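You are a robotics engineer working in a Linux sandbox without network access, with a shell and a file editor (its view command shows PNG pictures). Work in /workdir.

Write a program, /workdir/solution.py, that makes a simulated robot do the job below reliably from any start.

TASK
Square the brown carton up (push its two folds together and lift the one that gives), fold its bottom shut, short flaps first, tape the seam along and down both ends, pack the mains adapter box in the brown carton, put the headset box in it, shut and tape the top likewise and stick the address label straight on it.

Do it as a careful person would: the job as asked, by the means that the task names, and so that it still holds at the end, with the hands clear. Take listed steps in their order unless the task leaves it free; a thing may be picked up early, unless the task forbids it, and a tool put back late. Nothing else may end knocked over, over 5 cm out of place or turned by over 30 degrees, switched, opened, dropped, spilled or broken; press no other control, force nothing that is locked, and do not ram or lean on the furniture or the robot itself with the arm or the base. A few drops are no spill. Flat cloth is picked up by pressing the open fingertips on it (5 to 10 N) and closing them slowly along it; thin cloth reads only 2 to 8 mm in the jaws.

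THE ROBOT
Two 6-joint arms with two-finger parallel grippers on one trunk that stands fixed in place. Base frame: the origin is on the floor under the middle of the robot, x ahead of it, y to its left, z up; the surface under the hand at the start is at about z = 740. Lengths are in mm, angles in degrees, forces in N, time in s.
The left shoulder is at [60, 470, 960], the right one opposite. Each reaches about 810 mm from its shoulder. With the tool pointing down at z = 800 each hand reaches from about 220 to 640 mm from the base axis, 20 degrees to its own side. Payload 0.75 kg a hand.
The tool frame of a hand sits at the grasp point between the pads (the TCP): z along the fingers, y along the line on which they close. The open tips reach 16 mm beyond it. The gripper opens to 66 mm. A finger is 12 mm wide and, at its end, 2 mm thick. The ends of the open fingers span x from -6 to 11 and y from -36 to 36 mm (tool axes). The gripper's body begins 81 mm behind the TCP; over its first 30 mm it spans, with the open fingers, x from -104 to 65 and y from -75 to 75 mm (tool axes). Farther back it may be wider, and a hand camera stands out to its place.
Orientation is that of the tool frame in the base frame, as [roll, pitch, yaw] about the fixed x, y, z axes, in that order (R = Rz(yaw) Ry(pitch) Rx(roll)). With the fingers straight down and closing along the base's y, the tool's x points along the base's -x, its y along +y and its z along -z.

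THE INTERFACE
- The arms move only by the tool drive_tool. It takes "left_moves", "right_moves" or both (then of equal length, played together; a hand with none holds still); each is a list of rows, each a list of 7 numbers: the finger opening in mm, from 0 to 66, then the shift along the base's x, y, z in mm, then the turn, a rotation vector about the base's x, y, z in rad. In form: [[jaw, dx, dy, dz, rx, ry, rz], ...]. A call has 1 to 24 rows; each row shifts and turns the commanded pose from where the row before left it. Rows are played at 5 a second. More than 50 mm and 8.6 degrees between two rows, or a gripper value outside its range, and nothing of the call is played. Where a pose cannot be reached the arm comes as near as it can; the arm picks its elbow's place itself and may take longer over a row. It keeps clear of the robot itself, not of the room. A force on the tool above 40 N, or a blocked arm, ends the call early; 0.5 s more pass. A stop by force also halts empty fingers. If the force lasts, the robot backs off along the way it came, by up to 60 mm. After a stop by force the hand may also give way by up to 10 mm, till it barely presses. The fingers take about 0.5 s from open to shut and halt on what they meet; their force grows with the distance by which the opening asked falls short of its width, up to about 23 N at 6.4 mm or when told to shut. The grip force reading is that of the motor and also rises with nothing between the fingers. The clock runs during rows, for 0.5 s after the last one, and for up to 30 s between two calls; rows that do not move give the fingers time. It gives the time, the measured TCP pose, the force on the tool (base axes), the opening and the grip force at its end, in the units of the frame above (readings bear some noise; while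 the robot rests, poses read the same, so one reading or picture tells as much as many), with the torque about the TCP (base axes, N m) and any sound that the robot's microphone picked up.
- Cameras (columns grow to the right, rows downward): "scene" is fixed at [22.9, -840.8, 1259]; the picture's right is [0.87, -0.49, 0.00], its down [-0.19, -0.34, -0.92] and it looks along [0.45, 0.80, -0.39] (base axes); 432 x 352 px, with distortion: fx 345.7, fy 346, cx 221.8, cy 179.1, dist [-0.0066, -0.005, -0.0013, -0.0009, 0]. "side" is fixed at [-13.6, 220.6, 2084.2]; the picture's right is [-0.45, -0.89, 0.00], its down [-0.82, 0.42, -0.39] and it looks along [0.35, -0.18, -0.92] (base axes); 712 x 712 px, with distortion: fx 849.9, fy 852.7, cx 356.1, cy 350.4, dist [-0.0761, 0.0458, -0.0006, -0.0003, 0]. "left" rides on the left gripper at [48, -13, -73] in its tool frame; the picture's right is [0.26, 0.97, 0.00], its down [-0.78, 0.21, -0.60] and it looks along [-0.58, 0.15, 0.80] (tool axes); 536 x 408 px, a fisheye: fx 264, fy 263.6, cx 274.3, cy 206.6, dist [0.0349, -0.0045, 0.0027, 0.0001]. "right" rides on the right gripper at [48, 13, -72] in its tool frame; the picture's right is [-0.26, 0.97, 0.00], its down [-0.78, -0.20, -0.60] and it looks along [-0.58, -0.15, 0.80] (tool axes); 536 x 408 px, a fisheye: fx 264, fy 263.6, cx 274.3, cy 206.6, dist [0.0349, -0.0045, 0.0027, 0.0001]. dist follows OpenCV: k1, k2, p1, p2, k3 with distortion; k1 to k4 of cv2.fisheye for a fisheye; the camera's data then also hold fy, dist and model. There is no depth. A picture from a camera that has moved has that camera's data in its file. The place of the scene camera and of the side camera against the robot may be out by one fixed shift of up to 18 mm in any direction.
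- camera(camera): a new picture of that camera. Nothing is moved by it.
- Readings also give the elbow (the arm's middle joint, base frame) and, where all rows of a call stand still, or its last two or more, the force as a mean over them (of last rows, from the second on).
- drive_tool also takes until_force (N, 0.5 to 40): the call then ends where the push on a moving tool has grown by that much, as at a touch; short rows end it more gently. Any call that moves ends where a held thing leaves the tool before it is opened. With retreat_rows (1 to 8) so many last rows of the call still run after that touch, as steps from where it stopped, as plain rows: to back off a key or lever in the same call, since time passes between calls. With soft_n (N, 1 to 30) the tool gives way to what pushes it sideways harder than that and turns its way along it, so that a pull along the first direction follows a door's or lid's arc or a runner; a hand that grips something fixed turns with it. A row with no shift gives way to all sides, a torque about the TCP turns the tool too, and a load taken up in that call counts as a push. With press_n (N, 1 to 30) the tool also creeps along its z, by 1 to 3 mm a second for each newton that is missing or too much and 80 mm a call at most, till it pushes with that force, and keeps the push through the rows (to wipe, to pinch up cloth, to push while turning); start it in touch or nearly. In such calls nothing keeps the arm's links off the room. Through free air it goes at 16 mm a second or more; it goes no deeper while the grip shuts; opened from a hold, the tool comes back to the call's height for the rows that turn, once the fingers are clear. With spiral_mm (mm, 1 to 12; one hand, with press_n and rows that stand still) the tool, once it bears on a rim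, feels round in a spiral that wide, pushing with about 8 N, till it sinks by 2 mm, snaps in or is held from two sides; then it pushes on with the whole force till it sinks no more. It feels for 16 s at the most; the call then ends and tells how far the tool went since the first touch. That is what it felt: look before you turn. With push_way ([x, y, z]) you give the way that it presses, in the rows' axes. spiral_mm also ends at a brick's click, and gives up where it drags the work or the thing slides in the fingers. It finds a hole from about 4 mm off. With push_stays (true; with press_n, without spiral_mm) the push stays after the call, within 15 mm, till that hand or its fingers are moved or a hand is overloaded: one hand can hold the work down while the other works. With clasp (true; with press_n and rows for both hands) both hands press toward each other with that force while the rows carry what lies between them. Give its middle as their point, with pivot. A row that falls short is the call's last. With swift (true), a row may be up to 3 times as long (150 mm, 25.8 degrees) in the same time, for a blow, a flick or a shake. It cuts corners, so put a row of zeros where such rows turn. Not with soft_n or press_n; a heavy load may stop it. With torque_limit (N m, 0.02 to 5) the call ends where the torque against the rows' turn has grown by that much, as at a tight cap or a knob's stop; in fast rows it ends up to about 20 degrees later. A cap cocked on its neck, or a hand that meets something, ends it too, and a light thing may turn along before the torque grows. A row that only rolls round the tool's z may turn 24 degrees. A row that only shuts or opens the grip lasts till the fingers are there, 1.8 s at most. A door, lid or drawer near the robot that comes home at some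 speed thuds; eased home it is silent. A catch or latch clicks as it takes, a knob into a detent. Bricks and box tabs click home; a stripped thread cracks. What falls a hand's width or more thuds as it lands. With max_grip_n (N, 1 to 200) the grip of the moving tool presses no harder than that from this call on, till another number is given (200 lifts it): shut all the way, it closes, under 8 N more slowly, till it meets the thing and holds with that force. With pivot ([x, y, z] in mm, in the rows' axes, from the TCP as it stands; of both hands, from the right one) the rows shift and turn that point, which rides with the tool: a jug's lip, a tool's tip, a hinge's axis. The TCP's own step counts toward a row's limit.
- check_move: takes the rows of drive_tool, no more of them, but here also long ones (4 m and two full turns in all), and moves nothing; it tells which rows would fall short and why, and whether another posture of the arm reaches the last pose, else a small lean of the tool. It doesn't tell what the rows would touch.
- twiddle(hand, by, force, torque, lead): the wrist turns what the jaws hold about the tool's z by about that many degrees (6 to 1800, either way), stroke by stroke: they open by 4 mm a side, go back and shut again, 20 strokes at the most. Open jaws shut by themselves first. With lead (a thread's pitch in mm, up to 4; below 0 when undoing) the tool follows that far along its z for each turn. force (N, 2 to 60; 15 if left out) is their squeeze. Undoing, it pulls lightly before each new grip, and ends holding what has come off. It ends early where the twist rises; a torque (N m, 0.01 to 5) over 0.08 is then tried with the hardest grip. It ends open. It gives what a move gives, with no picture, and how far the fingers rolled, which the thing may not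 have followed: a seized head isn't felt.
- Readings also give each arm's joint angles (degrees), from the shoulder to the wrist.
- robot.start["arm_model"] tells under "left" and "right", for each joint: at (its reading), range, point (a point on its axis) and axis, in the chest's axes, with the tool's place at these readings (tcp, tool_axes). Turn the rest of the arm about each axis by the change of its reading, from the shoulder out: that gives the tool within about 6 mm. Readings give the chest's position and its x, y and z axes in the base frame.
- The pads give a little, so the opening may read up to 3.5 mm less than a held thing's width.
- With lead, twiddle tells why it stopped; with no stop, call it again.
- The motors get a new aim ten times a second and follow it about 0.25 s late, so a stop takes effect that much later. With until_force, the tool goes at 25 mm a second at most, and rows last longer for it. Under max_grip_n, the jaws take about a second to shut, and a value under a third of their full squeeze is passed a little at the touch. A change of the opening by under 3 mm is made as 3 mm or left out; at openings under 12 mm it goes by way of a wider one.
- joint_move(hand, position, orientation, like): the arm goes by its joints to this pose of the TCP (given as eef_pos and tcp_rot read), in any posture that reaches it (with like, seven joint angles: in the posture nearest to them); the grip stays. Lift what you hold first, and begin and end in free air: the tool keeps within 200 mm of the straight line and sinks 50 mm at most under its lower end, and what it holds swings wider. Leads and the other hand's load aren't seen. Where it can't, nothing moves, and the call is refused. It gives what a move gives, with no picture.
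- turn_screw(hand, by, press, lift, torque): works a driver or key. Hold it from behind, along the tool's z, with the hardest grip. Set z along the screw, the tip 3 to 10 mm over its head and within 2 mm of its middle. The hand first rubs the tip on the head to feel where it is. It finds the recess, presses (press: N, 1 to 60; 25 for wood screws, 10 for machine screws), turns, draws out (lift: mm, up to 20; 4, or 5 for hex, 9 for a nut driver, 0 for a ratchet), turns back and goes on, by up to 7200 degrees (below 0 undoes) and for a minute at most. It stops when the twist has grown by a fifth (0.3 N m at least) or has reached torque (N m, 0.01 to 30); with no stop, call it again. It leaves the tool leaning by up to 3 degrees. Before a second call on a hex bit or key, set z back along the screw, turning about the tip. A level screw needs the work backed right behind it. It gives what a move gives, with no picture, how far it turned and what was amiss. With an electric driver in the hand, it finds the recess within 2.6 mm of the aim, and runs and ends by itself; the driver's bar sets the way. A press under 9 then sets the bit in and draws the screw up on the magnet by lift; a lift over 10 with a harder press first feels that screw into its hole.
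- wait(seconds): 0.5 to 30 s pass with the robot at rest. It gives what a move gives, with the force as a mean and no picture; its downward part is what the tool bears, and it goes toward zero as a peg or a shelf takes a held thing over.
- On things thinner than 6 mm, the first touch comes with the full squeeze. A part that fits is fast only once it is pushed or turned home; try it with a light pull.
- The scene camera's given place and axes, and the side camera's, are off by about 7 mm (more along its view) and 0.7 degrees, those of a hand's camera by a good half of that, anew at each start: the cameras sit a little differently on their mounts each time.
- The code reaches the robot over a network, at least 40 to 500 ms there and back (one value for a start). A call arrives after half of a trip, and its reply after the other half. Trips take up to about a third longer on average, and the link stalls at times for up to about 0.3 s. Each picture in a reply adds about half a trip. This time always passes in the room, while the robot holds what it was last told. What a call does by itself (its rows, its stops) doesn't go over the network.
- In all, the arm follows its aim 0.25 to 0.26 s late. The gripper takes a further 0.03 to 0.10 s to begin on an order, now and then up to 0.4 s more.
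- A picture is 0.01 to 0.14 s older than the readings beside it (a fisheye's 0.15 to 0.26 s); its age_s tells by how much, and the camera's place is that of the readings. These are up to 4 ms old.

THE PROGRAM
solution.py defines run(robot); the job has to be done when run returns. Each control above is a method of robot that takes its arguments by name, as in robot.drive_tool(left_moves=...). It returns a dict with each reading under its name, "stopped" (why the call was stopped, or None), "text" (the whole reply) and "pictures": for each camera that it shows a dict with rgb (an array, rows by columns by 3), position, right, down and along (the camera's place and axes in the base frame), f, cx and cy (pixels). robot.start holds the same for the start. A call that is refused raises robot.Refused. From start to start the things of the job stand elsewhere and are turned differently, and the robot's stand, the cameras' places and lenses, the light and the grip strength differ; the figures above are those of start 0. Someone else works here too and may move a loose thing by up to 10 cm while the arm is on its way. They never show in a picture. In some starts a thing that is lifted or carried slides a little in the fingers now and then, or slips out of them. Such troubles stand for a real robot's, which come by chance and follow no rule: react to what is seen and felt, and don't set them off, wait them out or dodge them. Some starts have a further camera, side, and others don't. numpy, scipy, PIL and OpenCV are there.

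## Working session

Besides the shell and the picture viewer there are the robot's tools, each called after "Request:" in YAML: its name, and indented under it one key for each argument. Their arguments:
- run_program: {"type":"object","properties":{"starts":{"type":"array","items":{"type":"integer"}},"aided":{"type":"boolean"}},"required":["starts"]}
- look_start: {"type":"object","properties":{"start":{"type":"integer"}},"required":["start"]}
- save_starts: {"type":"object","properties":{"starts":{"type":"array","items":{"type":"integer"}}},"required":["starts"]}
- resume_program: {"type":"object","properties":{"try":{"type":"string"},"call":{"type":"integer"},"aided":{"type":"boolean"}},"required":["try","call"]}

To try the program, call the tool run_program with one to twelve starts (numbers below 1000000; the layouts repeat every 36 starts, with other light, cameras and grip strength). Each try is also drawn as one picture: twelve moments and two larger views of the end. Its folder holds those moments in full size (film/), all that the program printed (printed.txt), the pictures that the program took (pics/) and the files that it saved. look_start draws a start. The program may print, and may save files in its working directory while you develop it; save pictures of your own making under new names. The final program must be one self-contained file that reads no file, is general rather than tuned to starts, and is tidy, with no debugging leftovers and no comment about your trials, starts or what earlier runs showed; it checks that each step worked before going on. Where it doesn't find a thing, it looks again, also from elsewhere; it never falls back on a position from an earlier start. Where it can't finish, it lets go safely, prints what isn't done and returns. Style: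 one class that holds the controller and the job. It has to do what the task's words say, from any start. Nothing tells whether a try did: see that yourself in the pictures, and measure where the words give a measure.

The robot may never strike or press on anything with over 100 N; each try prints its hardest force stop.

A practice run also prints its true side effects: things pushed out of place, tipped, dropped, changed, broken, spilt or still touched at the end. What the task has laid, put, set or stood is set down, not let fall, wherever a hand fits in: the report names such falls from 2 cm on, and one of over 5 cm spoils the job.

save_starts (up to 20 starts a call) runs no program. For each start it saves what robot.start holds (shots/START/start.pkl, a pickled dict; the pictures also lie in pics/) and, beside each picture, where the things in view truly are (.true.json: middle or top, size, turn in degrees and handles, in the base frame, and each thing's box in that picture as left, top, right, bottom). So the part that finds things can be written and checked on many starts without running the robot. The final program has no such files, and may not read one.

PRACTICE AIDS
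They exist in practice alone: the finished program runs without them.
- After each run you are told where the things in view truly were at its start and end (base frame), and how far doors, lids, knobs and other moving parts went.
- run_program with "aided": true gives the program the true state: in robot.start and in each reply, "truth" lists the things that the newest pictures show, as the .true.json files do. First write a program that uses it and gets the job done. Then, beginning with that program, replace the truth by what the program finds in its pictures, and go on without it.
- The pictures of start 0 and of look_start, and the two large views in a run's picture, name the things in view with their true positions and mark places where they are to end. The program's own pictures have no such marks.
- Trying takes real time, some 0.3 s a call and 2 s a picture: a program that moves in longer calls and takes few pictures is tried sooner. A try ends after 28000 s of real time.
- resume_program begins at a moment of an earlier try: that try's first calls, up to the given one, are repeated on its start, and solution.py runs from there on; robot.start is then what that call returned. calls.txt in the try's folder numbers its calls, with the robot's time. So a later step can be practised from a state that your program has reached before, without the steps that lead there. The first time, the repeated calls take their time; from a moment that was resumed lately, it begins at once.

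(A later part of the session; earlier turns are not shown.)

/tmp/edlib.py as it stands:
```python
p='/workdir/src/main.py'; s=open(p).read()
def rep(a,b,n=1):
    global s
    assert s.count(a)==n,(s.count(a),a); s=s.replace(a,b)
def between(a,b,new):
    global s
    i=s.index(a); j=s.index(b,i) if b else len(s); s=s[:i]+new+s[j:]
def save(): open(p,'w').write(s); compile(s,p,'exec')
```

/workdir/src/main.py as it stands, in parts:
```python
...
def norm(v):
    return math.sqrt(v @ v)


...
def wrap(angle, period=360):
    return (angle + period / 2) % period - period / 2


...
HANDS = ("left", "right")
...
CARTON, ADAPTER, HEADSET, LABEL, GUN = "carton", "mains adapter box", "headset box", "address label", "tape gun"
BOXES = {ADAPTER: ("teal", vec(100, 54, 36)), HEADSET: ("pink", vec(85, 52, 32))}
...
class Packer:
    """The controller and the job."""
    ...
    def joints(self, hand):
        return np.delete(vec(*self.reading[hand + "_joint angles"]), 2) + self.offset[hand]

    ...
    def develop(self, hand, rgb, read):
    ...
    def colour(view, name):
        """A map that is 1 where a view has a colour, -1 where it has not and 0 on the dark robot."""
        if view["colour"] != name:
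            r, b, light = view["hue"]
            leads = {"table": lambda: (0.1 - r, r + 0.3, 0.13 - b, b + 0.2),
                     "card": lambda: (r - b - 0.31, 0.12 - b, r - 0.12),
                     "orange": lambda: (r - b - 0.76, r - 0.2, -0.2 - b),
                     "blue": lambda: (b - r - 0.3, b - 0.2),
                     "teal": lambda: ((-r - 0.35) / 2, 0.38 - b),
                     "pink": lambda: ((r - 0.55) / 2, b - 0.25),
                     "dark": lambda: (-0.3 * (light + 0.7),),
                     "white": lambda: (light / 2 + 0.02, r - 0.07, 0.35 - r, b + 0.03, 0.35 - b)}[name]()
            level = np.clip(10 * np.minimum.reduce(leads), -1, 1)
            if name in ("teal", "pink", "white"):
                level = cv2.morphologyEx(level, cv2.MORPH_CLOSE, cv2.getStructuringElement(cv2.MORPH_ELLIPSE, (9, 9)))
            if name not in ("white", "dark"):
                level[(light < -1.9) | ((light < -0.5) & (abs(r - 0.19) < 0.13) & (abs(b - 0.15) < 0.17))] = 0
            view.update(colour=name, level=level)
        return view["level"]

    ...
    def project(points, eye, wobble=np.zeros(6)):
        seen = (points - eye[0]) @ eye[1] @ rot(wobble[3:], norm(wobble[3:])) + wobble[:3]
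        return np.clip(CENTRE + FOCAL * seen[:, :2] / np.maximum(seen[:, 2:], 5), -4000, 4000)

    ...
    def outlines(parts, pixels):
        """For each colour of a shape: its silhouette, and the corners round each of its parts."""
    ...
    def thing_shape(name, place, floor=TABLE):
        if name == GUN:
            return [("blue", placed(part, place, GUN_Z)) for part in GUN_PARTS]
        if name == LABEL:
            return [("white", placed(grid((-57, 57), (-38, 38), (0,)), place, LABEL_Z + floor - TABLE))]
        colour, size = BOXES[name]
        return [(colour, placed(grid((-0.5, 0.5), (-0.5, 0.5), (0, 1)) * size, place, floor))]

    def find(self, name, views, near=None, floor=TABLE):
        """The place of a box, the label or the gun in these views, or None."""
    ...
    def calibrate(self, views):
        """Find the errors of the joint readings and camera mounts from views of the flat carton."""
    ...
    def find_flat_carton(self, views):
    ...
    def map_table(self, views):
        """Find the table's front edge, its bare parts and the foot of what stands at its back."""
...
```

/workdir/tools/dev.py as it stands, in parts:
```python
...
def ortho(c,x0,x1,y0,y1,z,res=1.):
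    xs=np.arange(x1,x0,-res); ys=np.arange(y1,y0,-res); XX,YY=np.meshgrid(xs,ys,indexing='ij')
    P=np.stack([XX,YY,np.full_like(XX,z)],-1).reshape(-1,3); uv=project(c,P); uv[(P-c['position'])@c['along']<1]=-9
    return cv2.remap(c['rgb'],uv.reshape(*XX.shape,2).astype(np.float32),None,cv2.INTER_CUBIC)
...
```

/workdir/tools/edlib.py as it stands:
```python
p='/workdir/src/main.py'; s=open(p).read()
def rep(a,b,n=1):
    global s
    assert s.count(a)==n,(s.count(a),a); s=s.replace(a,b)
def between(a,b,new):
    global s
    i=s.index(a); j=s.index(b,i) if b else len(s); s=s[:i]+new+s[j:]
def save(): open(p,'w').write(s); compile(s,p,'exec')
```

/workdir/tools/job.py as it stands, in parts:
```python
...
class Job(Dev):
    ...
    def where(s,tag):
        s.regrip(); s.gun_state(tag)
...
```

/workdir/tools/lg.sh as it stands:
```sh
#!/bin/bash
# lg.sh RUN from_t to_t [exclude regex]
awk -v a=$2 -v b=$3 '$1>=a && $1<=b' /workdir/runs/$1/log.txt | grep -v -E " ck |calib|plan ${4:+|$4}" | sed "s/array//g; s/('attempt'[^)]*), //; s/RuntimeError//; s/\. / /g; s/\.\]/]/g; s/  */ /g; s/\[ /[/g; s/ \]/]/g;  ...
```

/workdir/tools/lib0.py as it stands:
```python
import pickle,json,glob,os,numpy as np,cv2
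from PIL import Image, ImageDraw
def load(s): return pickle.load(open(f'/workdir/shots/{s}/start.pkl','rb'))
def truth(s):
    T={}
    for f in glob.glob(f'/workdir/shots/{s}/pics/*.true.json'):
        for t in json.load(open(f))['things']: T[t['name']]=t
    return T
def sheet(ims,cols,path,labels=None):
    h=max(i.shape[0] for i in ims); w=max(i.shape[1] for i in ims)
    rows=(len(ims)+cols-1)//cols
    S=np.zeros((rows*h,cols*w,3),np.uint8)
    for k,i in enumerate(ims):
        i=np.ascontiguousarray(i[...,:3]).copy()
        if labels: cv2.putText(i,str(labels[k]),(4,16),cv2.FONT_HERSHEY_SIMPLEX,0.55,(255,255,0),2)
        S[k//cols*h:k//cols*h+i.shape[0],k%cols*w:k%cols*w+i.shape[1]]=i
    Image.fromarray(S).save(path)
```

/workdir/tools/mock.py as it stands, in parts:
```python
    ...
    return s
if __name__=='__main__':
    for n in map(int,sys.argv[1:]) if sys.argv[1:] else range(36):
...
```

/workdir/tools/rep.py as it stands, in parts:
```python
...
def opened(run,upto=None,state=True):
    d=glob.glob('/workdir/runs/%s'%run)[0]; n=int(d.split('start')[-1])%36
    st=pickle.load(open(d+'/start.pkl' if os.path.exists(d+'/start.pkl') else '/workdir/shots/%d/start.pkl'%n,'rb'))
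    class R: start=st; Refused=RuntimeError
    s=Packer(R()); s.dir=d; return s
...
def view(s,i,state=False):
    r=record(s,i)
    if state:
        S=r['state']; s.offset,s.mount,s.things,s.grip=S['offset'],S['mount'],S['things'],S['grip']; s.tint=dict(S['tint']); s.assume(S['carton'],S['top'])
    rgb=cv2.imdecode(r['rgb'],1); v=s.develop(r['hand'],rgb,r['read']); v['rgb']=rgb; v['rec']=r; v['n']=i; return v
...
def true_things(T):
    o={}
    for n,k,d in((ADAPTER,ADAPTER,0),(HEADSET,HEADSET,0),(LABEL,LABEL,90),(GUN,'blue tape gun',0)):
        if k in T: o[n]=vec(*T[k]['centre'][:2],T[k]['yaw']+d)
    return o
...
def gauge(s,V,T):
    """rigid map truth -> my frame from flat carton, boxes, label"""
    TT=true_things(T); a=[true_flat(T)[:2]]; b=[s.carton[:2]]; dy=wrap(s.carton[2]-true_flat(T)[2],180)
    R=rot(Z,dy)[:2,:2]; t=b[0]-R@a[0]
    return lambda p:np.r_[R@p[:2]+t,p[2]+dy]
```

```bash
cd /workdir; cat tools/rep.py tools/vb.py tools/ends.py tools/layouts.py; ls runs | tail -30; du -sh runs; df -h /workdir | tail -1
```

```text
"""offline replay helpers"""
import sys; sys.path.insert(0,'/workdir/tools')
from dbg import *
from lib0 import sheet
def opened(run,upto=None,state=True):
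    d=glob.glob('/workdir/runs/%s'%run)[0]; n=int(d.split('start')[-1])%36
    st=pickle.load(open(d+'/start.pkl' if os.path.exists(d+'/start.pkl') else '/workdir/shots/%d/start.pkl'%n,'rb'))
    class R: start=st; Refused=RuntimeError
    s=Packer(R()); s.dir=d; return s
def record(s,i): return pickle.load(open(s.dir+'/v%03d.pkl'%i,'rb'))
def view(s,i,state=False):
    r=record(s,i)
    if state:
        S=r['state']; s.offset,s.mount,s.things,s.grip=S['offset'],S['mount'],S['things'],S['grip']; s.tint=dict(S['tint']); s.assume(S['carton'],S['top'])
    rgb=cv2.imdecode(r['rgb'],1); v=s.develop(r['hand'],rgb,r['read']); v['rgb']=rgb; v['rec']=r; v['n']=i; return v
def draw(s,v,parts=(),colour=None,W=480,crop=None):
    im=cv2.remap(v['rgb'],*s.lens[v['hand']],cv2.INTER_LINEAR); im=(255*(im/255.)**.8).astype(np.uint8)
    if colour: L=s.colour(v,colour); im=(im*.5+np.stack([np.maximum(L,0),0*L,np.maximum(-L,0)],-1)*127).astype(np.uint8)
    for k,P in enumerate(parts):
        px=s.project(np.vstack([p for _,p in P]),s.eye(v))
        for c,(m,h) in s.outlines(P,px).items(): cv2.drawContours(im,cv2.findContours(m,cv2.RETR_LIST,cv2.CHAIN_APPROX_NONE)[0],-1,[(255,255,0),(0,255,255),(255,0,255)][k%3],1)
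    if crop: im=im[crop[1]:crop[3],crop[0]:crop[2]]
    return cv2.resize(im,(W,W*im.shape[0]//im.shape[1]),interpolation=cv2.INTER_AREA)
def true_things(T):
    o={}
    for n,k,d in((ADAPTER,ADAPTER,0),(HEADSET,HEADSET,0),(LABEL,LABEL,90),(GUN,'blue tape gun',0)):
        if k in T: o[n]=vec(*T[k]['centre'][:2],T[k]['yaw']+d)
    return o
def true_flat(T): c=T['carton']; return np.r_[(vec(*c['centre'])+75*heading(c['yaw']))[:2],c['yaw']]
def gauge(s,V,T):
    """rigid map truth -> my frame from flat carton, boxes, label"""
    TT=true_things(T); a=[true_flat(T)[:2]]; b=[s.carton[:2]]; dy=wrap(s.carton[2]-true_flat(T)[2],180)
    R=rot(Z,dy)[:2,:2]; t=b[0]-R@a[0]
    return lambda p:np.r_[R@p[:2]+t,p[2]+dy]
"""vb.py colour cols W RUN:view ... : raw and colour map side by side"""
import sys; sys.path.insert(0,'/workdir/tools')
from rep import *
col=sys.argv[1]; c,W=int(sys.argv[2]),int(sys.argv[3]); ims=[]; crop=[int(x) for x in os.environ.get('CROP','60,20,660,420').split(',')]
for a in sys.argv[4:]:
    r,vs=a.split(':'); s=opened(r)
    for i in map(int,vs.split(',')):
        v=view(s,i,True)
        for k in ([None] if col=='-' else [col[1:]] if col[0]=='+' else [None,col]):
            im=draw(s,v,[],k,W,crop); cv2.putText(im,r[9:]+':%d'%i,(3,14),0,.5,(255,0,0),1); ims.append(im)
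ims+=[ims[0]*0]*(-len(ims)%c)
cv2.imwrite('/workdir/view/a.png',np.vstack([np.hstack(ims[i:i+c]) for i in range(0,len(ims),c)])[...,::-1])
"""ends.py RUN... : rectified end walls and tops from the inspect_tape views"""
import sys; sys.path.insert(0,'/workdir/tools')
from rep import *
rows=[]
for r in sys.argv[1:]:
    s=opened(r); row=[]
    for f in sorted(glob.glob(s.dir+'/v*.pkl')):
        i=int(f[-7:-4])
        if 'inspect_tape' not in record(s,i)['by']: continue
        v=view(s,i,True); s.assume(s.fit_carton([v],short=.1)[0],s.top); side=SIDE[v['hand']]
        P=np.array([[s.at(side*(113.5+min(z,0)),b,5-max(z,0)) for b in np.arange(-80,80,.7)] for z in np.arange(-60,115,.7)]); px=s.project(P.reshape(-1,3),s.eye(v)).reshape(*P.shape[:2],2).astype(np.float32)
        im=cv2.remap(cv2.remap(v['rgb'],*s.lens[v['hand']],1),px,None,cv2.INTER_CUBIC); im=np.clip(im*(170/np.percentile(im[100:230,...,0],80)),0,255).astype(np.uint8)
        for z in range(0,101,25): cv2.line(im,(0,int((z+65)/.7)),(12,int((z+65)/.7)),(255,255,255))
        cv2.putText(im,'%s %s %s'%(r[9:],'bot' if s.top==SLEEVE else 'top',v['hand']),(3,14),0,.5,(0,0,255),1); row.append(im)
    rows+=row
c=min(6,len(rows)); rows+=[rows[0]*0]*(-len(rows)%c)
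cv2.imwrite('/workdir/view/a.png',np.vstack([np.hstack(rows[i:i+c]) for i in range(0,len(rows),c)])[...,::-1])
import sys,json,glob; sys.path.insert(0,'/workdir/tools')
from dev import *
out={}
for s in range(36):
    st=pickle.load(open(f'/workdir/shots/{s}/start.pkl','rb')); T={}
    for f in glob.glob(f'/workdir/shots/{s}/pics/*.true.json'):
        j=json.load(open(f)); j=j if isinstance(j,list) else j.get('things',j)
        for t in j: T[t['name']]=t
    E=[]
    for c in st['pictures'].values():
        o=ortho(c,100,900,-600,500,740,4.).astype(float); g=(o[...,1]>1.12*o[...,0])&(o[...,1]>1.05*o[...,2])&(o[...,1]>40); cnt=g.sum(1); ok=np.where(cnt>25)[0]
        if len(ok) and c['model']!='fisheye': E.append(900-4*ok.max())
    out[s]=dict(edge=float(np.median(E)),T=T)
pickle.dump(out,open('/workdir/tools/layouts.pkl','wb'))
k=.19; W,H=int(1250*k),int(700*k); ims=[]
for s,L in out.items():
    im=np.full((H,W,3),255,np.uint8); px=lambda p:(int((520-p[1])*k),int((830-p[0])*k))
    cv2.line(im,px((L['edge'],520)),px((L['edge'],-730)),(0,150,0),1)
    def box(c,yaw,x0,x1,y0,y1,col,t=1): R=rot(Z,yaw); cv2.polylines(im,[np.array([px(A(*c)+R@A(x,y,0)) for x,y in((x0,y0),(x1,y0),(x1,y1),(x0,y1))])],True,col,t)
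    for n,col in(('mains adapter box',(160,160,0)),('headset box',(200,0,255)),('label feeder',(0,0,0)),('blue tape gun',(255,0,0)),('address label',(150,150,150))):
        if n in L['T']: t=L['T'][n]; box(t['centre'],t['yaw'],-t['size'][0]/2,t['size'][0]/2,-t['size'][1]/2,t['size'][1]/2,col)
    t=L['T']['brown carton']; box(t['centre'],t['yaw'],-112,260,-125,125,(0,100,200))
    cv2.line(im,px((150,0)),px((830,0)),(220,220,220),1); cv2.line(im,px((400,520)),px((400,-730)),(220,220,220),1); cv2.putText(im,str(s),(2,12),0,.45,(0,0,255),1); cv2.rectangle(im,(0,0),(W-1,H-1),(0,0,0),1); ims.append(im)
cv2.imwrite('/workdir/view/a.png',np.vstack([np.hstack(ims[i:i+6]) for i in range(0,36,6)]))
print([int(L['edge']) for L in out.values()])
075_start17
075_start24
076_start17
077_start17
078_start17
079_start17
080_start0
080_start12
080_start17
080_start31
081_start0
081_start12
081_start17
081_start31
082_start17
083_start0
083_start12
083_start17
083_start31
084_start0
085_start0
085_start12
085_start31
085_start39
085_start41
085_start45
085_start56
085_start58
085_start62
085_start64
2.7G	runs
/dev/vda        252G  4.3G   77G   6% /
```

Request:
save_starts:
  starts: [100,101,102,103,104,105,106,107,108,109,110,111,112,113,114,115,116,117,118,119]

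```text
shots/100: start.pkl, pics/000_scene.true.json, pics/000_right.true.json, pics/000_left.true.json, pics/000_side.true.json
shots/101: start.pkl, pics/000_scene.true.json, pics/000_right.true.json, pics/000_left.true.json, pics/000_side.true.json
shots/102: start.pkl, pics/000_scene.true.json, pics/000_right.true.json, pics/000_left.true.json, pics/000_side.true.json
shots/103: start.pkl, pics/000_scene.true.json, pics/000_right.true.json, pics/000_left.true.json, pics/000_side.true.json
shots/104: start.pkl, pics/000_scene.true.json, pics/000_right.true.json, pics/000_left.true.json, pics/000_side.true.json
shots/105: start.pkl, pics/000_scene.true.json, pics/000_right.true.json, pics/000_left.true.json, pics/000_side.true.json
shots/106: start.pkl, pics/000_scene.true.json, pics/000_right.true.json, pics/000_left.true.json, pics/000_side.true.json
shots/107: start.pkl, pics/000_scene.true.json, pics/000_right.true.json, pics/000_left.true.json, pics/000_side.true.json
shots/108: start.pkl, pics/000_scene.true.json, pics/000_right.true.json, pics/000_left.true.json, pics/000_side.true.json
shots/109: start.pkl, pics/000_scene.true.json, pics/000_right.true.json, pics/000_left.true.json, pics/000_side.true.json
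shots/110: start.pkl, pics/000_scene.true.json, pics/000_right.true.json, pics/000_left.true.json, pics/000_side.true.json
shots/111: start.pkl, pics/000_scene.true.json, pics/000_right.true.json, pics/000_left.true.json, pics/000_side.true.json
shots/112: start.pkl, pics/000_scene.true.json, pics/000_right.true.json, pics/000_left.true.json, pics/000_side.true.json
shots/113: start.pkl, pics/000_scene.true.json, pics/000_right.true.json, pics/000_left.true.json, pics/000_side.true.json
shots/114: start.pkl, pics/000_scene.true.json, pics/000_right.true.json, pics/000_left.true.json, pics/000_side.true.json
shots/115: start.pkl, pics/000_scene.true.json, pics/000_right.true.json, pics/000_left.true.json, pics/000_side.true.json
shots/116: start.pkl, pics/000_scene.true.json, pics/000_right.true.json, pics/000_left.true.json, pics/000_side.true.json
shots/117: start.pkl, pics/000_scene.true.json, pics/000_right.true.json, pics/000_left.true.json, pics/000_side.true.json
shots/118: start.pkl, pics/000_scene.true.json, pics/000_right.true.json, pics/000_left.true.json, pics/000_side.true.json
shots/119: start.pkl, pics/000_scene.true.json, pics/000_right.true.json, pics/000_left.true.json, pics/000_side.true.json
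```

```bash
cd /workdir; python3 tools/vb.py - 5 300 085_start64:1,2 085_start41:1,2,3 085_start0:1,3 085_start45:1 085_start62:1,3 2>&1 | tail -3; ls runs/085_start64
```

```text
calls.txt
film
film.png
log.txt
pics
printed.txt
s025_fail_scene.jpg
s026_fail_side.jpg
s053_fail_scene.jpg
s054_fail_side.jpg
s081_fail_scene.jpg
s082_fail_side.jpg
solution.py
start.pkl
v001.pkl
v002.pkl
v003.pkl
v004.pkl
v005.pkl
v006.pkl
v007.pkl
v008.pkl
v009.pkl
v010.pkl
v011.pkl
v012.pkl
v013.pkl
v014.pkl
v015.pkl
v016.pkl
v017.pkl
v018.pkl
v019.pkl
v020.pkl
v021.pkl
v022.pkl
v023.pkl
v024.pkl
v025.pkl
v026.pkl
v027.pkl
v028.pkl
v029.pkl
v030.pkl
v031.pkl
v032.pkl
v033.pkl
v034.pkl
v035.pkl
v036.pkl
```

Request:
save_starts:
  starts: [120,121,122,123,124,125,126,127,128,129,130,131,132,133,134,135,136,137,138,139]

```text
shots/120: start.pkl, pics/000_scene.true.json, pics/000_right.true.json, pics/000_left.true.json, pics/000_side.true.json
shots/121: start.pkl, pics/000_scene.true.json, pics/000_right.true.json, pics/000_left.true.json, pics/000_side.true.json
shots/122: start.pkl, pics/000_scene.true.json, pics/000_right.true.json, pics/000_left.true.json, pics/000_side.true.json
shots/123: start.pkl, pics/000_scene.true.json, pics/000_right.true.json, pics/000_left.true.json, pics/000_side.true.json
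shots/124: start.pkl, pics/000_scene.true.json, pics/000_right.true.json, pics/000_left.true.json, pics/000_side.true.json
shots/125: start.pkl, pics/000_scene.true.json, pics/000_right.true.json, pics/000_left.true.json, pics/000_side.true.json
shots/126: start.pkl, pics/000_scene.true.json, pics/000_right.true.json, pics/000_left.true.json, pics/000_side.true.json
shots/127: start.pkl, pics/000_scene.true.json, pics/000_right.true.json, pics/000_left.true.json, pics/000_side.true.json
shots/128: start.pkl, pics/000_scene.true.json, pics/000_right.true.json, pics/000_left.true.json, pics/000_side.true.json
shots/129: start.pkl, pics/000_scene.true.json, pics/000_right.true.json, pics/000_left.true.json, pics/000_side.true.json
shots/130: start.pkl, pics/000_scene.true.json, pics/000_right.true.json, pics/000_left.true.json, pics/000_side.true.json
shots/131: start.pkl, pics/000_scene.true.json, pics/000_right.true.json, pics/000_left.true.json, pics/000_side.true.json
shots/132: start.pkl, pics/000_scene.true.json, pics/000_right.true.json, pics/000_left.true.json, pics/000_side.true.json
shots/133: start.pkl, pics/000_scene.true.json, pics/000_right.true.json, pics/000_left.true.json, pics/000_side.true.json
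shots/134: start.pkl, pics/000_scene.true.json, pics/000_right.true.json, pics/000_left.true.json, pics/000_side.true.json
shots/135: start.pkl, pics/000_scene.true.json, pics/000_right.true.json, pics/000_left.true.json, pics/000_side.true.json
shots/136: start.pkl, pics/000_scene.true.json, pics/000_right.true.json, pics/000_left.true.json, pics/000_side.true.json
shots/137: start.pkl, pics/000_scene.true.json, pics/000_right.true.json, pics/000_left.true.json, pics/000_side.true.json
shots/138: start.pkl, pics/000_scene.true.json, pics/000_right.true.json, pics/000_left.true.json, pics/000_side.true.json
shots/139: start.pkl, pics/000_scene.true.json, pics/000_right.true.json, pics/000_left.true.json, pics/000_side.true.json
```

View /workdir/view/a.png

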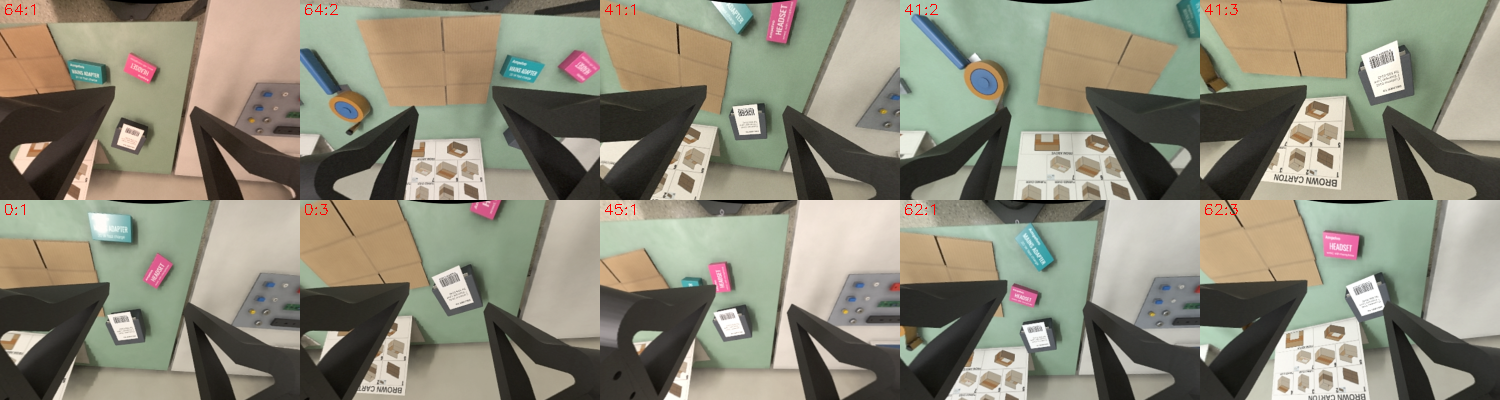

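```bash
cd /workdir; cat > /tmp/e.py <<'E'
import sys; sys.path.insert(0,'/workdir/tools')
from edlib import *
between('''            greens = hue[:, (hue[0] < -0.05)''','''            self.tint[hand] = tint''','''            lit = hue[:, hue[2] > np.percentile(hue[2], 45)]
            tint = np.median(lit[:, abs(lit[0] - np.percentile(lit[0], 14)) < 0.02], 1)
            for _ in range(4):
                tint = np.median(lit[:, np.hypot(lit[0] - tint[0], lit[1] - tint[1]) < 0.08], 1)
''')
save()
E
python3 /tmp/e.py; cat > /tmp/t.py <<'E'
import sys; sys.path.insert(0,'/workdir/tools')
from rep import *
import json
out=[]
for n in list(range(36))+list(range(100,140)):
    st=pickle.load(open('/workdir/shots/%d/start.pkl'%n,'rb'))
    class R: start=st; Refused=RuntimeError
    s=Packer(R()); row=[]
    for h in HANDS:
        v=s.develop(h,st['pictures'][h]['rgb'],s.joints(h)); fr=(s.colour(v,'table')>0).mean(); fc=(s.colour(v,'card')>0).mean()
        card=np.median(v['hue'][:,(v['hue'][0]-v['hue'][1]>.3)&(v['hue'][2]>-.5)&(v['hue'][1]<.1)],1)
        row+=[*s.tint[h].ravel(),fr,*card]
    out.append(row)
np.set_printoptions(precision=2); out=np.array(out); o=np.vstack([out[:,:7],out[:,7:]])
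print(np.nanpercentile(o,[0,5,50,95,100],axis=0))
for d in sorted(glob.glob('/workdir/runs/08[35]_*')):
    s=opened(d.split('/')[-1]); print(d[-11:],*[(s.tint[v['hand']].ravel(),round((s.colour(v,'table')>0).mean(),2)) for v in (view(s,1),view(s,2))])
E
python3 /tmp/t.py 2>&1 | sed 's/array//g; s/, dtype=float32//g; s/np.float64//g'
```

```text
[[-0.35 -0.26  4.88  0.1   0.35 -0.19 -0.16]
 [-0.22 -0.24  4.93  0.15  0.36 -0.18 -0.1 ]
 [-0.17 -0.18  5.1   0.22  0.37 -0.17  0.  ]
 [-0.11 -0.12  5.28  0.3   0.4  -0.16  0.13]
 [-0.07 -0.07  5.42  0.33  0.41 -0.15  0.18]]
/083_start0 (([-0.13, -0.19,  5.07]), (0.21)) (([-0.17, -0.17,  5.09]), (0.36))
083_start12 (([-0.1 , -0.21,  5.2 ]), (0.19)) (([-0.12, -0.22,  5.17]), (0.32))
083_start17 (([-0.18, -0.22,  5.04]), (0.16)) (([-0.18, -0.21,  5.1 ]), (0.24))
083_start31 (([-0.18, -0.21,  5.29]), (0.14)) (([-0.16, -0.22,  5.2 ]), (0.22))
/085_start0 (([-0.13, -0.19,  5.07]), (0.21)) (([-0.17, -0.17,  5.09]), (0.36))
085_start12 (([-0.1 , -0.21,  5.2 ]), (0.19)) (([-0.12, -0.22,  5.17]), (0.32))
085_start31 (([-0.18, -0.21,  5.29]), (0.14)) (([-0.16, -0.22,  5.2 ]), (0.22))
085_start39 (([-0.19, -0.19,  5.23]), (0.2)) (([-0.17, -0.18,  5.1 ]), (0.29))
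085_start41 (([-0.16, -0.21,  5.02]), (0.19)) (([-0.2 , -0.16,  5.14]), (0.33))
085_start45 (([-0.12, -0.16,  5.23]), (0.18)) (([-0.19, -0.16,  5.07]), (0.31))
085_start56 (([-0.09, -0.25,  4.98]), (0.17)) (([-0.13, -0.22,  5.07]), (0.28))
085_start58 (([-0.18, -0.12,  5.22]), (0.17)) (([-0.22, -0.12,  5.08]), (0.29))
085_start62 (([-0.18, -0.14,  5.11]), (0.14)) (([-0.18, -0.15,  5.23]), (0.25))
085_start64 (([ 0.02, -0.24,  5.03]), (0.14)) (([-0.14, -0.16,  5.12]), (0.26))
```

```bash
cd /workdir; cat > /tmp/e.py <<'E'
import sys; sys.path.insert(0,'/workdir/tools')
from edlib import *
between('''            leads = {"table"''','''            if name not in ("white", "dark"):''','''            leads = {"table": lambda: (0.1 - r, r + 0.3, 0.13 - b, b + 0.2),
                     "card": lambda: (r - b - 0.31, 0.12 - b, r - 0.12),
                     "blue": lambda: (b - r - 0.3, b - 0.2),
                     "teal": lambda: (vivid(np.minimum(b - 0.8 * r, 8 * b), 0.12), 0.4 - b),
                     "pink": lambda: (vivid(np.minimum(r - 0.19, 1.5 * (b - 0.15)), 0.1),),
                     "dark": lambda: (-0.3 * (light + 0.7),),
                     "white": lambda: (light / 2 + 0.02, r - 0.07, 0.35 - r, b + 0.03, 0.35 - b)}[name]()
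            level = np.clip(10 * np.minimum.reduce(leads), -1, 1)
            if name in ("teal", "pink", "white"):
                level = cv2.morphologyEx(level, cv2.MORPH_CLOSE, cv2.getStructuringElement(cv2.MORPH_ELLIPSE, (9, 9)))
            if name in ("teal", "pink"):
                level[(level < 0) & (light > 0.2) & (b > 0.08)] = 0
''')
rep('''        if view["colour"] != name:
''','''        def vivid(strength, least):
            nearby = cv2.dilate(np.where(light > -1.5, strength, 0), np.ones((7, 7), np.uint8))
            return strength - np.maximum(least, 0.4 * nearby)

        if view["colour"] != name:
''')
save()
E
python3 /tmp/e.py; python3 tools/vb.py +teal 5 300 085_start64:1,2 085_start41:1,2,4,7 085_start0:1,2,9,11; cp view/a.png view/b.png;  python3 tools/vb.py +pink 5 300 085_start64:1,2 085_start41:1,2,4,7 085_start0:1,2,9,11; python3 -c "
import cv2,numpy as np; cv2.imwrite('view/a.png',np.vstack([cv2.imread('view/b.png'),cv2.imread('view/a.png')]))"
```

```text
(no output)
```

View /workdir/view/a.png

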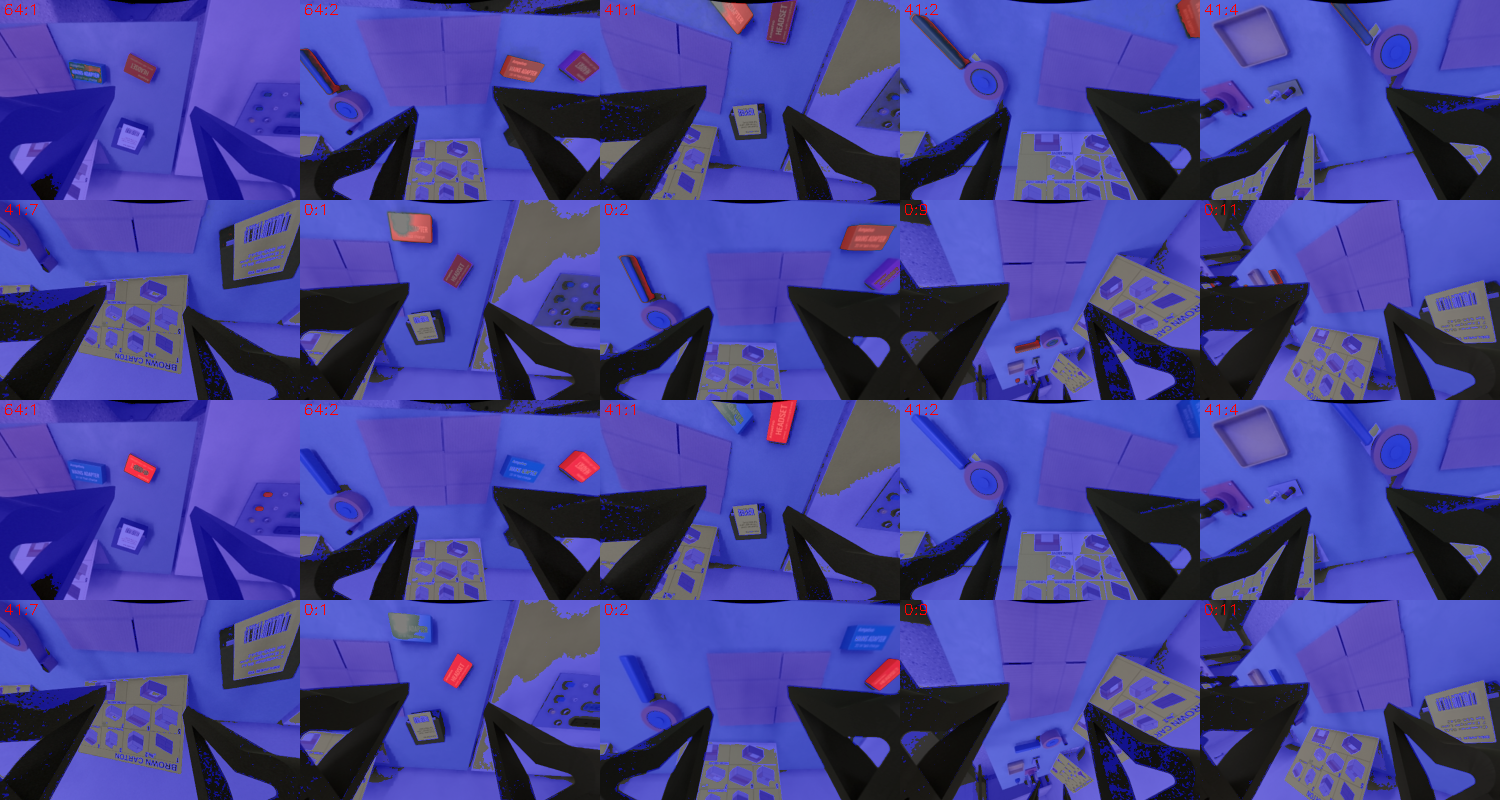

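```bash
cd /workdir; cat > /tmp/e.py <<'E'
import sys; sys.path.insert(0,'/workdir/tools')
from edlib import *
rep("level[(level < 0) & (light > 0.2) & (b > 0.08)] = 0","level[(level < 0) & (light > 0.2) & (b > 0.08) & (abs(r - 0.1) < 0.22)] = 0")
save()
E
python3 /tmp/e.py; cat > tools/sv.py <<'E'
"""sv.py RUN... : replay the survey on saved views; errors against truth"""
import sys; sys.path.insert(0,'/workdir/tools')
from rep import *
def survey(run):
    s=opened(run); V=[view(s,i) for i in range(1,13)]; T=V[-1]['rec']['T']; s.find_flat_carton(V[:2]); s.calibrate(V); g=gauge(s,V,T); TT=true_things(T); out=[]
    for n in (ADAPTER,HEADSET,LABEL,GUN):
        p=s.find(n,V)
        if p is not None: s.things[n]=p
        e=None if p is None or n not in TT else p-g(TT[n])
        if e is not None: e[2]=wrap(e[2],180)
        one=[s.find(n,[v],g(TT[n])+(8,-8,4)) for v in V[:3]] if n in BOXES else []
        out.append('%s %s %s'%(n[:4],e,['%.0f'%norm((p-g(TT[n]))[:2]) for p in one if p is not None]))
    s.map_table(V); return s,V,' | '.join(out)
if __name__=='__main__':
    for r in sys.argv[1:]:
        r=os.path.basename(r); print(r,survey(r)[2].replace("'",''),flush=True)
E
time python3 tools/sv.py runs/085_* runs/083_start17
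```

```text
085_start0 main [-0.5 -0.1  0.1] [3, 2] | head [-0.4 -0.1 -0.5] [2, 4, 1] | addr [-1.4 -2.1 -0.3] [] | tape [-1.9 -0.7  0.4] []
085_start12 main [-0.7 -0.1 -0.6] [1, 1, 1] | head [ 0.6  2.1 -1.9] [2, 1, 2] | addr [ 0.5  0.2 -0. ] [] | tape [-1.8 -0.3  0.1] []
085_start31 main [-1.2  0.1  0.1] [1, 3, 1] | head [-0.5  1.9  1.1] [1, 1] | addr [-2.7  0.8  0.7] [] | tape [2.6 0.4 0.9] []
085_start39 main [ 1.4  1.  -0.1] [2, 3] | head [ 1.8  1.1 -0.2] [3, 4] | addr [ 0.3 -0.9 -0.2] [] | tape [-2.  -0.9 -0.4] []
085_start41 main [ 0.4 -0.9  1.1] [5, 2] | head [ 0.6 -0.7  0.4] [2] | addr [-1.8 -2.4  0.2] [] | tape [-1.8  0.1  0.3] []
085_start45 main [-1.7  0.8  0.6] [1] | head [-3.   1.6  0.4] [2, 3, 4] | addr [-5.4  1.4  1.2] [] | tape [4.6 0.5 1.5] []
085_start56 main [-1.9  2.2  0.2] [] | head [ 1.5  2.1 -0.8] [2, 1] | addr [-1.4 -1.3 -0.1] [] | tape [-1.   0.1 -0. ] []
085_start58 main [-0.1  1.  -0.5] [1, 2] | head [0.7 1.1 0.4] [3] | addr [ 0.2 -0.9 -0.6] [] | tape [0.8 0.3 0.3] []
085_start62 main [-0.4  0.8 -0.4] [2, 7] | head [ 1.4  0.2 -0.3] [2, 4, 2] | addr [-2.5 -0.7  0.1] [] | tape [-1.6  0.4  0.7] []
085_start64 main [-0.2  0.5  0.3] [4, 1, 1] | head [-0.1  0.5  1.5] [3, 2] | addr None [] | tape [0.1 0.8 0.4] []
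083_start17 main [0.3 1.1 0.3] [0, 2] | head [ 0.7  1.9 -1.6] [1] | addr [-0.9 -0.7 -0. ] [] | tape [ 0.7 -1.6  0.2] []
real	0m31.196s
user	0m44.843s
sys	0m0.311s
```

```bash
cd /workdir; cat > /tmp/t.py <<'E'
import sys; sys.path.insert(0,'/workdir/tools')
from sv import *
np.set_printoptions(precision=2)
for r in ('085_start64','085_start56','085_start31','085_start12','085_start58'):
    s,V,_=survey(r); T=V[-1]['rec']['T']; p=gauge(s,V,T)(true_things(T)[LABEL])
    for v in V[:3]:
        P=s.thing_shape(LABEL,p); m=s.outlines(P,s.project(P[0][1],s.eye(v)))['white'][0]>0
        m&=v['hue'][2]>-.3
        if m.sum()>300:
            h=v['hue'][:,m]; h=h[:,h[2]>np.median(h[2])]; print(r,v['n'],np.percentile(h,[5,50,95],axis=1).T.tolist().__repr__()[:0],*np.percentile(h,[5,50,95],axis=1).T,s.tint[v['hand']].ravel(), (s.colour(v,'white')[m]>0).mean().round(2))
E
python3 /tmp/t.py
```

```text
085_start64 1  [0.06 0.08 0.14] [0.12 0.13 0.14] [0.5  0.53 0.53] [ 0.02 -0.24  5.03] 0.99
085_start64 3  [0.04 0.06 0.1 ] [0.12 0.13 0.14] [0.51 0.53 0.53] [ 0.02 -0.24  5.03] 0.77
085_start56 1  [0.16 0.18 0.18] [0.15 0.15 0.17] [0.51 0.56 0.58] [-0.09 -0.25  4.98] 0.99
085_start56 2  [0.16 0.17 0.18] [0.13 0.14 0.15] [0.29 0.34 0.36] [-0.13 -0.22  5.07] 0.87
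085_start56 3  [0.12 0.14 0.17] [0.15 0.16 0.18] [0.56 0.58 0.58] [-0.09 -0.25  4.98] 1.0
085_start31 1  [0.18 0.18 0.18] [0.18 0.21 0.21] [0.25 0.27 0.27] [-0.18 -0.21  5.29] 0.96
085_start31 2  [0.16 0.17 0.18] [0.15 0.18 0.2 ] [0.17 0.22 0.24] [-0.16 -0.22  5.2 ] 0.94
085_start31 3  [0.18 0.18 0.18] [0.12 0.16 0.21] [0.21 0.26 0.27] [-0.18 -0.21  5.29] 0.86
085_start12 1  [0.11 0.12 0.13] [0.13 0.15 0.17] [0.32 0.35 0.35] [-0.1  -0.21  5.2 ] 0.98
085_start12 3  [0.1  0.1  0.11] [0.15 0.16 0.19] [0.33 0.35 0.35] [-0.1  -0.21  5.2 ] 0.98
085_start58 1  [0.18 0.18 0.18] [0.12 0.12 0.12] [0.27 0.31 0.34] [-0.18 -0.12  5.22] 0.9
085_start58 3  [0.18 0.18 0.18] [0.12 0.12 0.12] [0.32 0.33 0.34] [-0.18 -0.12  5.22] 0.97
```

```bash
cd /workdir; cat > /tmp/e.py <<'E'
import sys; sys.path.insert(0,'/workdir/tools')
from edlib import *
rep("(light / 2 + 0.02, r - 0.07, 0.35 - r, b + 0.03, 0.35 - b)","(light / 2 + 0.02, (r + b - 0.1) / 1.5, r + 0.1, 0.35 - r, b + 0.03, 0.35 - b)")
save()
E
python3 /tmp/e.py; python3 tools/sv.py runs/085_* | sed 's/.*addr/addr/; s/| tape.*//' | tr '\n' ' '; cat > /tmp/t.py <<'E'
import sys,json,glob; sys.path.insert(0,'/workdir/tools')
from dev import *
L=pickle.load(open('/workdir/tools/layouts.pkl','rb'))
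for s in range(36):
    st=pickle.load(open(f'/workdir/shots/{s}/start.pkl','rb')); E=[]
    for k,c in st['pictures'].items():
        o=ortho(c,100,900,-600,600,740,4.).astype(float); g=(o[...,1]>1.10*o[...,0])&(o[...,1]>1.05*o[...,2])&(o[...,1]>40); ok=np.where(g.sum(0)>15)[0]
        if len(ok): E.append((k[:2],600-4*ok.min()))
    L[s]['end']=float(max(e for k,e in E if k in('sc','si'))); print(s,E[2:] if 0 else [int(e) for k,e in E],end='; ')
pickle.dump(L,open('/workdir/tools/layouts.pkl','wb'))
E
python3 /tmp/t.py
```

```text
addr [-1.4 -2.1 -0.3] []  addr [0.1 0.1 0. ] []  addr [-2.7  0.8  0.7] []  addr [ 0.3 -0.9 -0.2] []  addr [-1.9 -2.5  0.2] []  addr [-5.7  1.4  1.2] []  addr [-1.6 -1.3 -0.2] []  addr [ 0.1 -0.9 -0.6] []  addr [-2.5 -0.7  0.1] []  addr [-4.5  1.  -0.2] []  0 [372, 336, 352, 364]; 1 [412, 416, 400, 400]; 2 [248, 140, 236, 236]; 3 [356, 260, 400, 408]; 4 [536, 412, 428, 408]; 5 [412, 452, 444, 416]; 6 [468, 324, 408, 396]; 7 [280, 292, 296, 300]; 8 [424, 368, 416, 420]; 9 [324, 176, 336, 304]; 10 [312, 288, 288, 312]; 11 [292, 256, 308, 296]; 12 [260, 72, 272, 264]; 13 [308, 244, 276, 308]; 14 [276, 48, 272, 248]; 15 [472, 344, 356, 344]; 16 [464, 500, 452, 484]; 17 [448, 404, 452, 460]; 18 [436, 388, 408, 416]; 19 [368, 296, 348, 348]; 20 [356, 208, 344, 380]; 21 [364, 380, 348, 360]; 22 [260, 180, 232, 264]; 23 [300, 268, 248, 256]; 24 [396, 384, 384, 392]; 25 [332, 300, 304, 304]; 26 [356, 352, 356, 360]; 27 [452, 476, 460, 444]; 28 [300, 220, 372, 304]; 29 [336, 312, 344, 376]; 30 [416, 404, 416, 404]; 31 [504, 408, 452, 468]; 32 [416, 400, 416, 396]; 33 [348, 348, 352, 368]; 34 [352, 292, 340, 308]; 35 [436, 428, 424, 408]; 
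```

```bash
cd /workdir; tools/lg.sh 085_start0 0 400 | cut -c1-190; ls runs/085_start0 | grep jpg | tr '\n' ' '
```

```text
 28 find ADP [307.1 114.2 -88.9] err [0.3 -0.6 -0.1] (66, 0.63)
 28 find HDS [403 240.6 -27.6] err [0.5 0.5 -0.8] (117, 0.94)
 28 find address label [581.1 139 13.9] err [-0.6 -1.7 -0.3] (58, 0.17)
 28 find tape gun [515.7 -509.9 -0.5] err [-1.1 -0.3 0.4] (330, 0.95)
 28 opening [-40 0 30 20] {'mains': 21, 'heads': 18, 'addre': 23}
 38 find ADP None err None (23, 0.33)
 41 find ADP [306.6 112.6 -90.3] err [-0.3 -2.2 -1.4] (27, 0.93)
 48 FAIL make room ('a move was cut short (stopped in row 5 (left hand): the held thing left the tool; the commanded pose is now the measured one)') [('clear_the_way', 1348), ('park', 1337),
 48 fail [474.1 -136.2 -87.8] z746  
 55 look [474 -136 -88 2 3 2 2 1] err [-0.3 0.4 0] z746 fit (292, 1.0)
 55 opening [-40 0 30 20] {'mains': 19, 'heads': 18, 'addre': 23}
 63 find ADP None err None (26, 0.44)
 66 find ADP [307 126.7 -92.8] err [0.2 -0.1 -0.9] (30, 0.94)
 70 find ADP None err None (23, 0.41)
 74 find ADP [306.7 125.3 -93] err [-0.1 -1.5 -1.1] (27, 0.9)
 81 take_box [474.1 -136.2 -87.8] z746  
 81 park ADP [510 300 -90]
 93 look [474 -136 -88 1 3 2 2 1] err [-0.4 0.4 -0] z746 fit (290, 1.0)
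 93 opening [-40 0 30 20] {'heads': 18, 'addre': 23}
 102 drag_motion [442.6 -134.8 -90.8] z746  
 106 look [442 -135 -91 1 3 2 2 1] err [-0.2 0.3 0.1] z746 fit (284, 1.0)
 106 opening [-40 0 30 20] {'heads': 12}
 116 drag_motion [411.1 -133.9 -93.8] z746  
 120 look [411 -133 -94 1 3 2 2 1] err [-0.3 0.8 0] z746 fit (285, 0.99)
 120 opening [0 0 30 20] {'heads': 14, 'addre': 19}
 127 glance push_folds [412 -133 -94 3 1 2 1 0] err [1.3 0.6 0.1] was [-0.3 0.8 0] (305, 0.99) 
 146 push_folds [411.1 -133.9 -93.8] z746  
 153 look [411 -133 -94 2 0 0 0 0] err [0 1.1 -0] z746 fit (283, 1.0)
 153 opening [0 0 30 20] {'heads': 13, 'addre': 18}
 160 glance push_folds [412 -133 -94 2 -0 0 0 -0] err [1.1 0.7 0.1] was [0 1.1 -0] (305, 1.0) 
 179 push_folds [411.1 -133.9 -93.8] z746  
 186 look [411 -134 -94 2 0 0 0 0] err [0.4 0.4 -0.2] z746 fit (274, 0.99)
 186 opening [0 0 30 20] {'heads': 13, 'addre': 18}
 192 glance push_folds [413 -133 -94 2 0 0 0 0] err [2.1 0.7 0.1] was [0.4 0.4 -0.2] (307, 1.0) 
 196 FAIL open the carton ('a hand cannot get down to the table') [('open_carton', 1361), ('push_folds', 850), ('expect', 337)] call 121
 196 fail [411.1 -133.9 -93.8] z746  
 208 look [411 -133 -94 2 3 3 2 1] err [0.2 0.7 -0] z746 fit (288, 1.0)
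 211 look [411 -133 -94 2 3 3 2 1] err [-0.2 0.5 -0.1] z746 fit (282, 1.0)
 211 opening [0 0 30 20] {'heads': 14, 'addre': 19}
 218 glance push_folds [412 -133 -94 3 1 3 1 0] err [1.1 0.9 0.1] was [-0.2 0.5 -0.1] (303, 1.0) 
 237 push_folds [411.1 -133.9 -93.8] z746  
 244 look [411 -133 -94 1 0 0 0 0] err [-0.1 0.9 -0.1] z746 fit (281, 1.0)
 244 opening [0 0 30 20] {'heads': 13, 'addre': 18}
 251 glance push_folds [412 -133 -94 2 0 0 0 -0] err [0.9 0.9 0.1] was [-0.1 0.9 -0.1] (307, 1.0) 
 254 FAIL open the carton ('a hand cannot get down to the table') [('open_carton', 1361), ('push_folds', 850), ('expect', 337)] call 154
 254 fail [411.1 -133.9 -93.8] z746  
 254 end cpu 13 MB 194
s034_fail_scene.jpg s035_fail_side.jpg s056_take_box_scene.jpg s069_drag_motion_scene.jpg s078_drag_motion_scene.jpg s094_push_folds_scene.jpg s110_push_folds_scene.jpg s121_fail_scene.jpg s122_fail_side.jpg s143_push_folds_scene.jpg s154_fail_scene.jpg s155_fail_side.jpg 
```

```bash
cd /workdir; python3 -c "
import cv2,numpy as np
a=cv2.imread('runs/085_start0/s121_fail_scene.jpg'); b=cv2.imread('runs/085_start0/s122_fail_side.jpg')
a=cv2.resize(a[90:330,60:400],None,fx=2.5,fy=2.5,interpolation=cv2.INTER_CUBIC); b=cv2.resize(b[150:550,130:600],None,fx=1.5,fy=1.5,interpolation=cv2.INTER_CUBIC)
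cv2.imwrite('view/a.png',np.hstack([a,b]))"; sed -n 80,95p runs/085_start0/calls.txt | cut -c1-260
```

```text
80 118.8 s drive_tool
81 120.0 s wait
82 120.1 s camera
83 120.3 s camera
84 125.8 s drive_tool
85 126.9 s wait
86 127.1 s camera
87 127.3 s camera
88 129.2 s drive_tool
89 131.0 s drive_tool
90 134.3 s drive_tool
91 138.0 s drive_tool
92 143.5 s drive_tool
93 144.9 s drive_tool
94 146.5 s drive_tool
95 146.7 s camera
```

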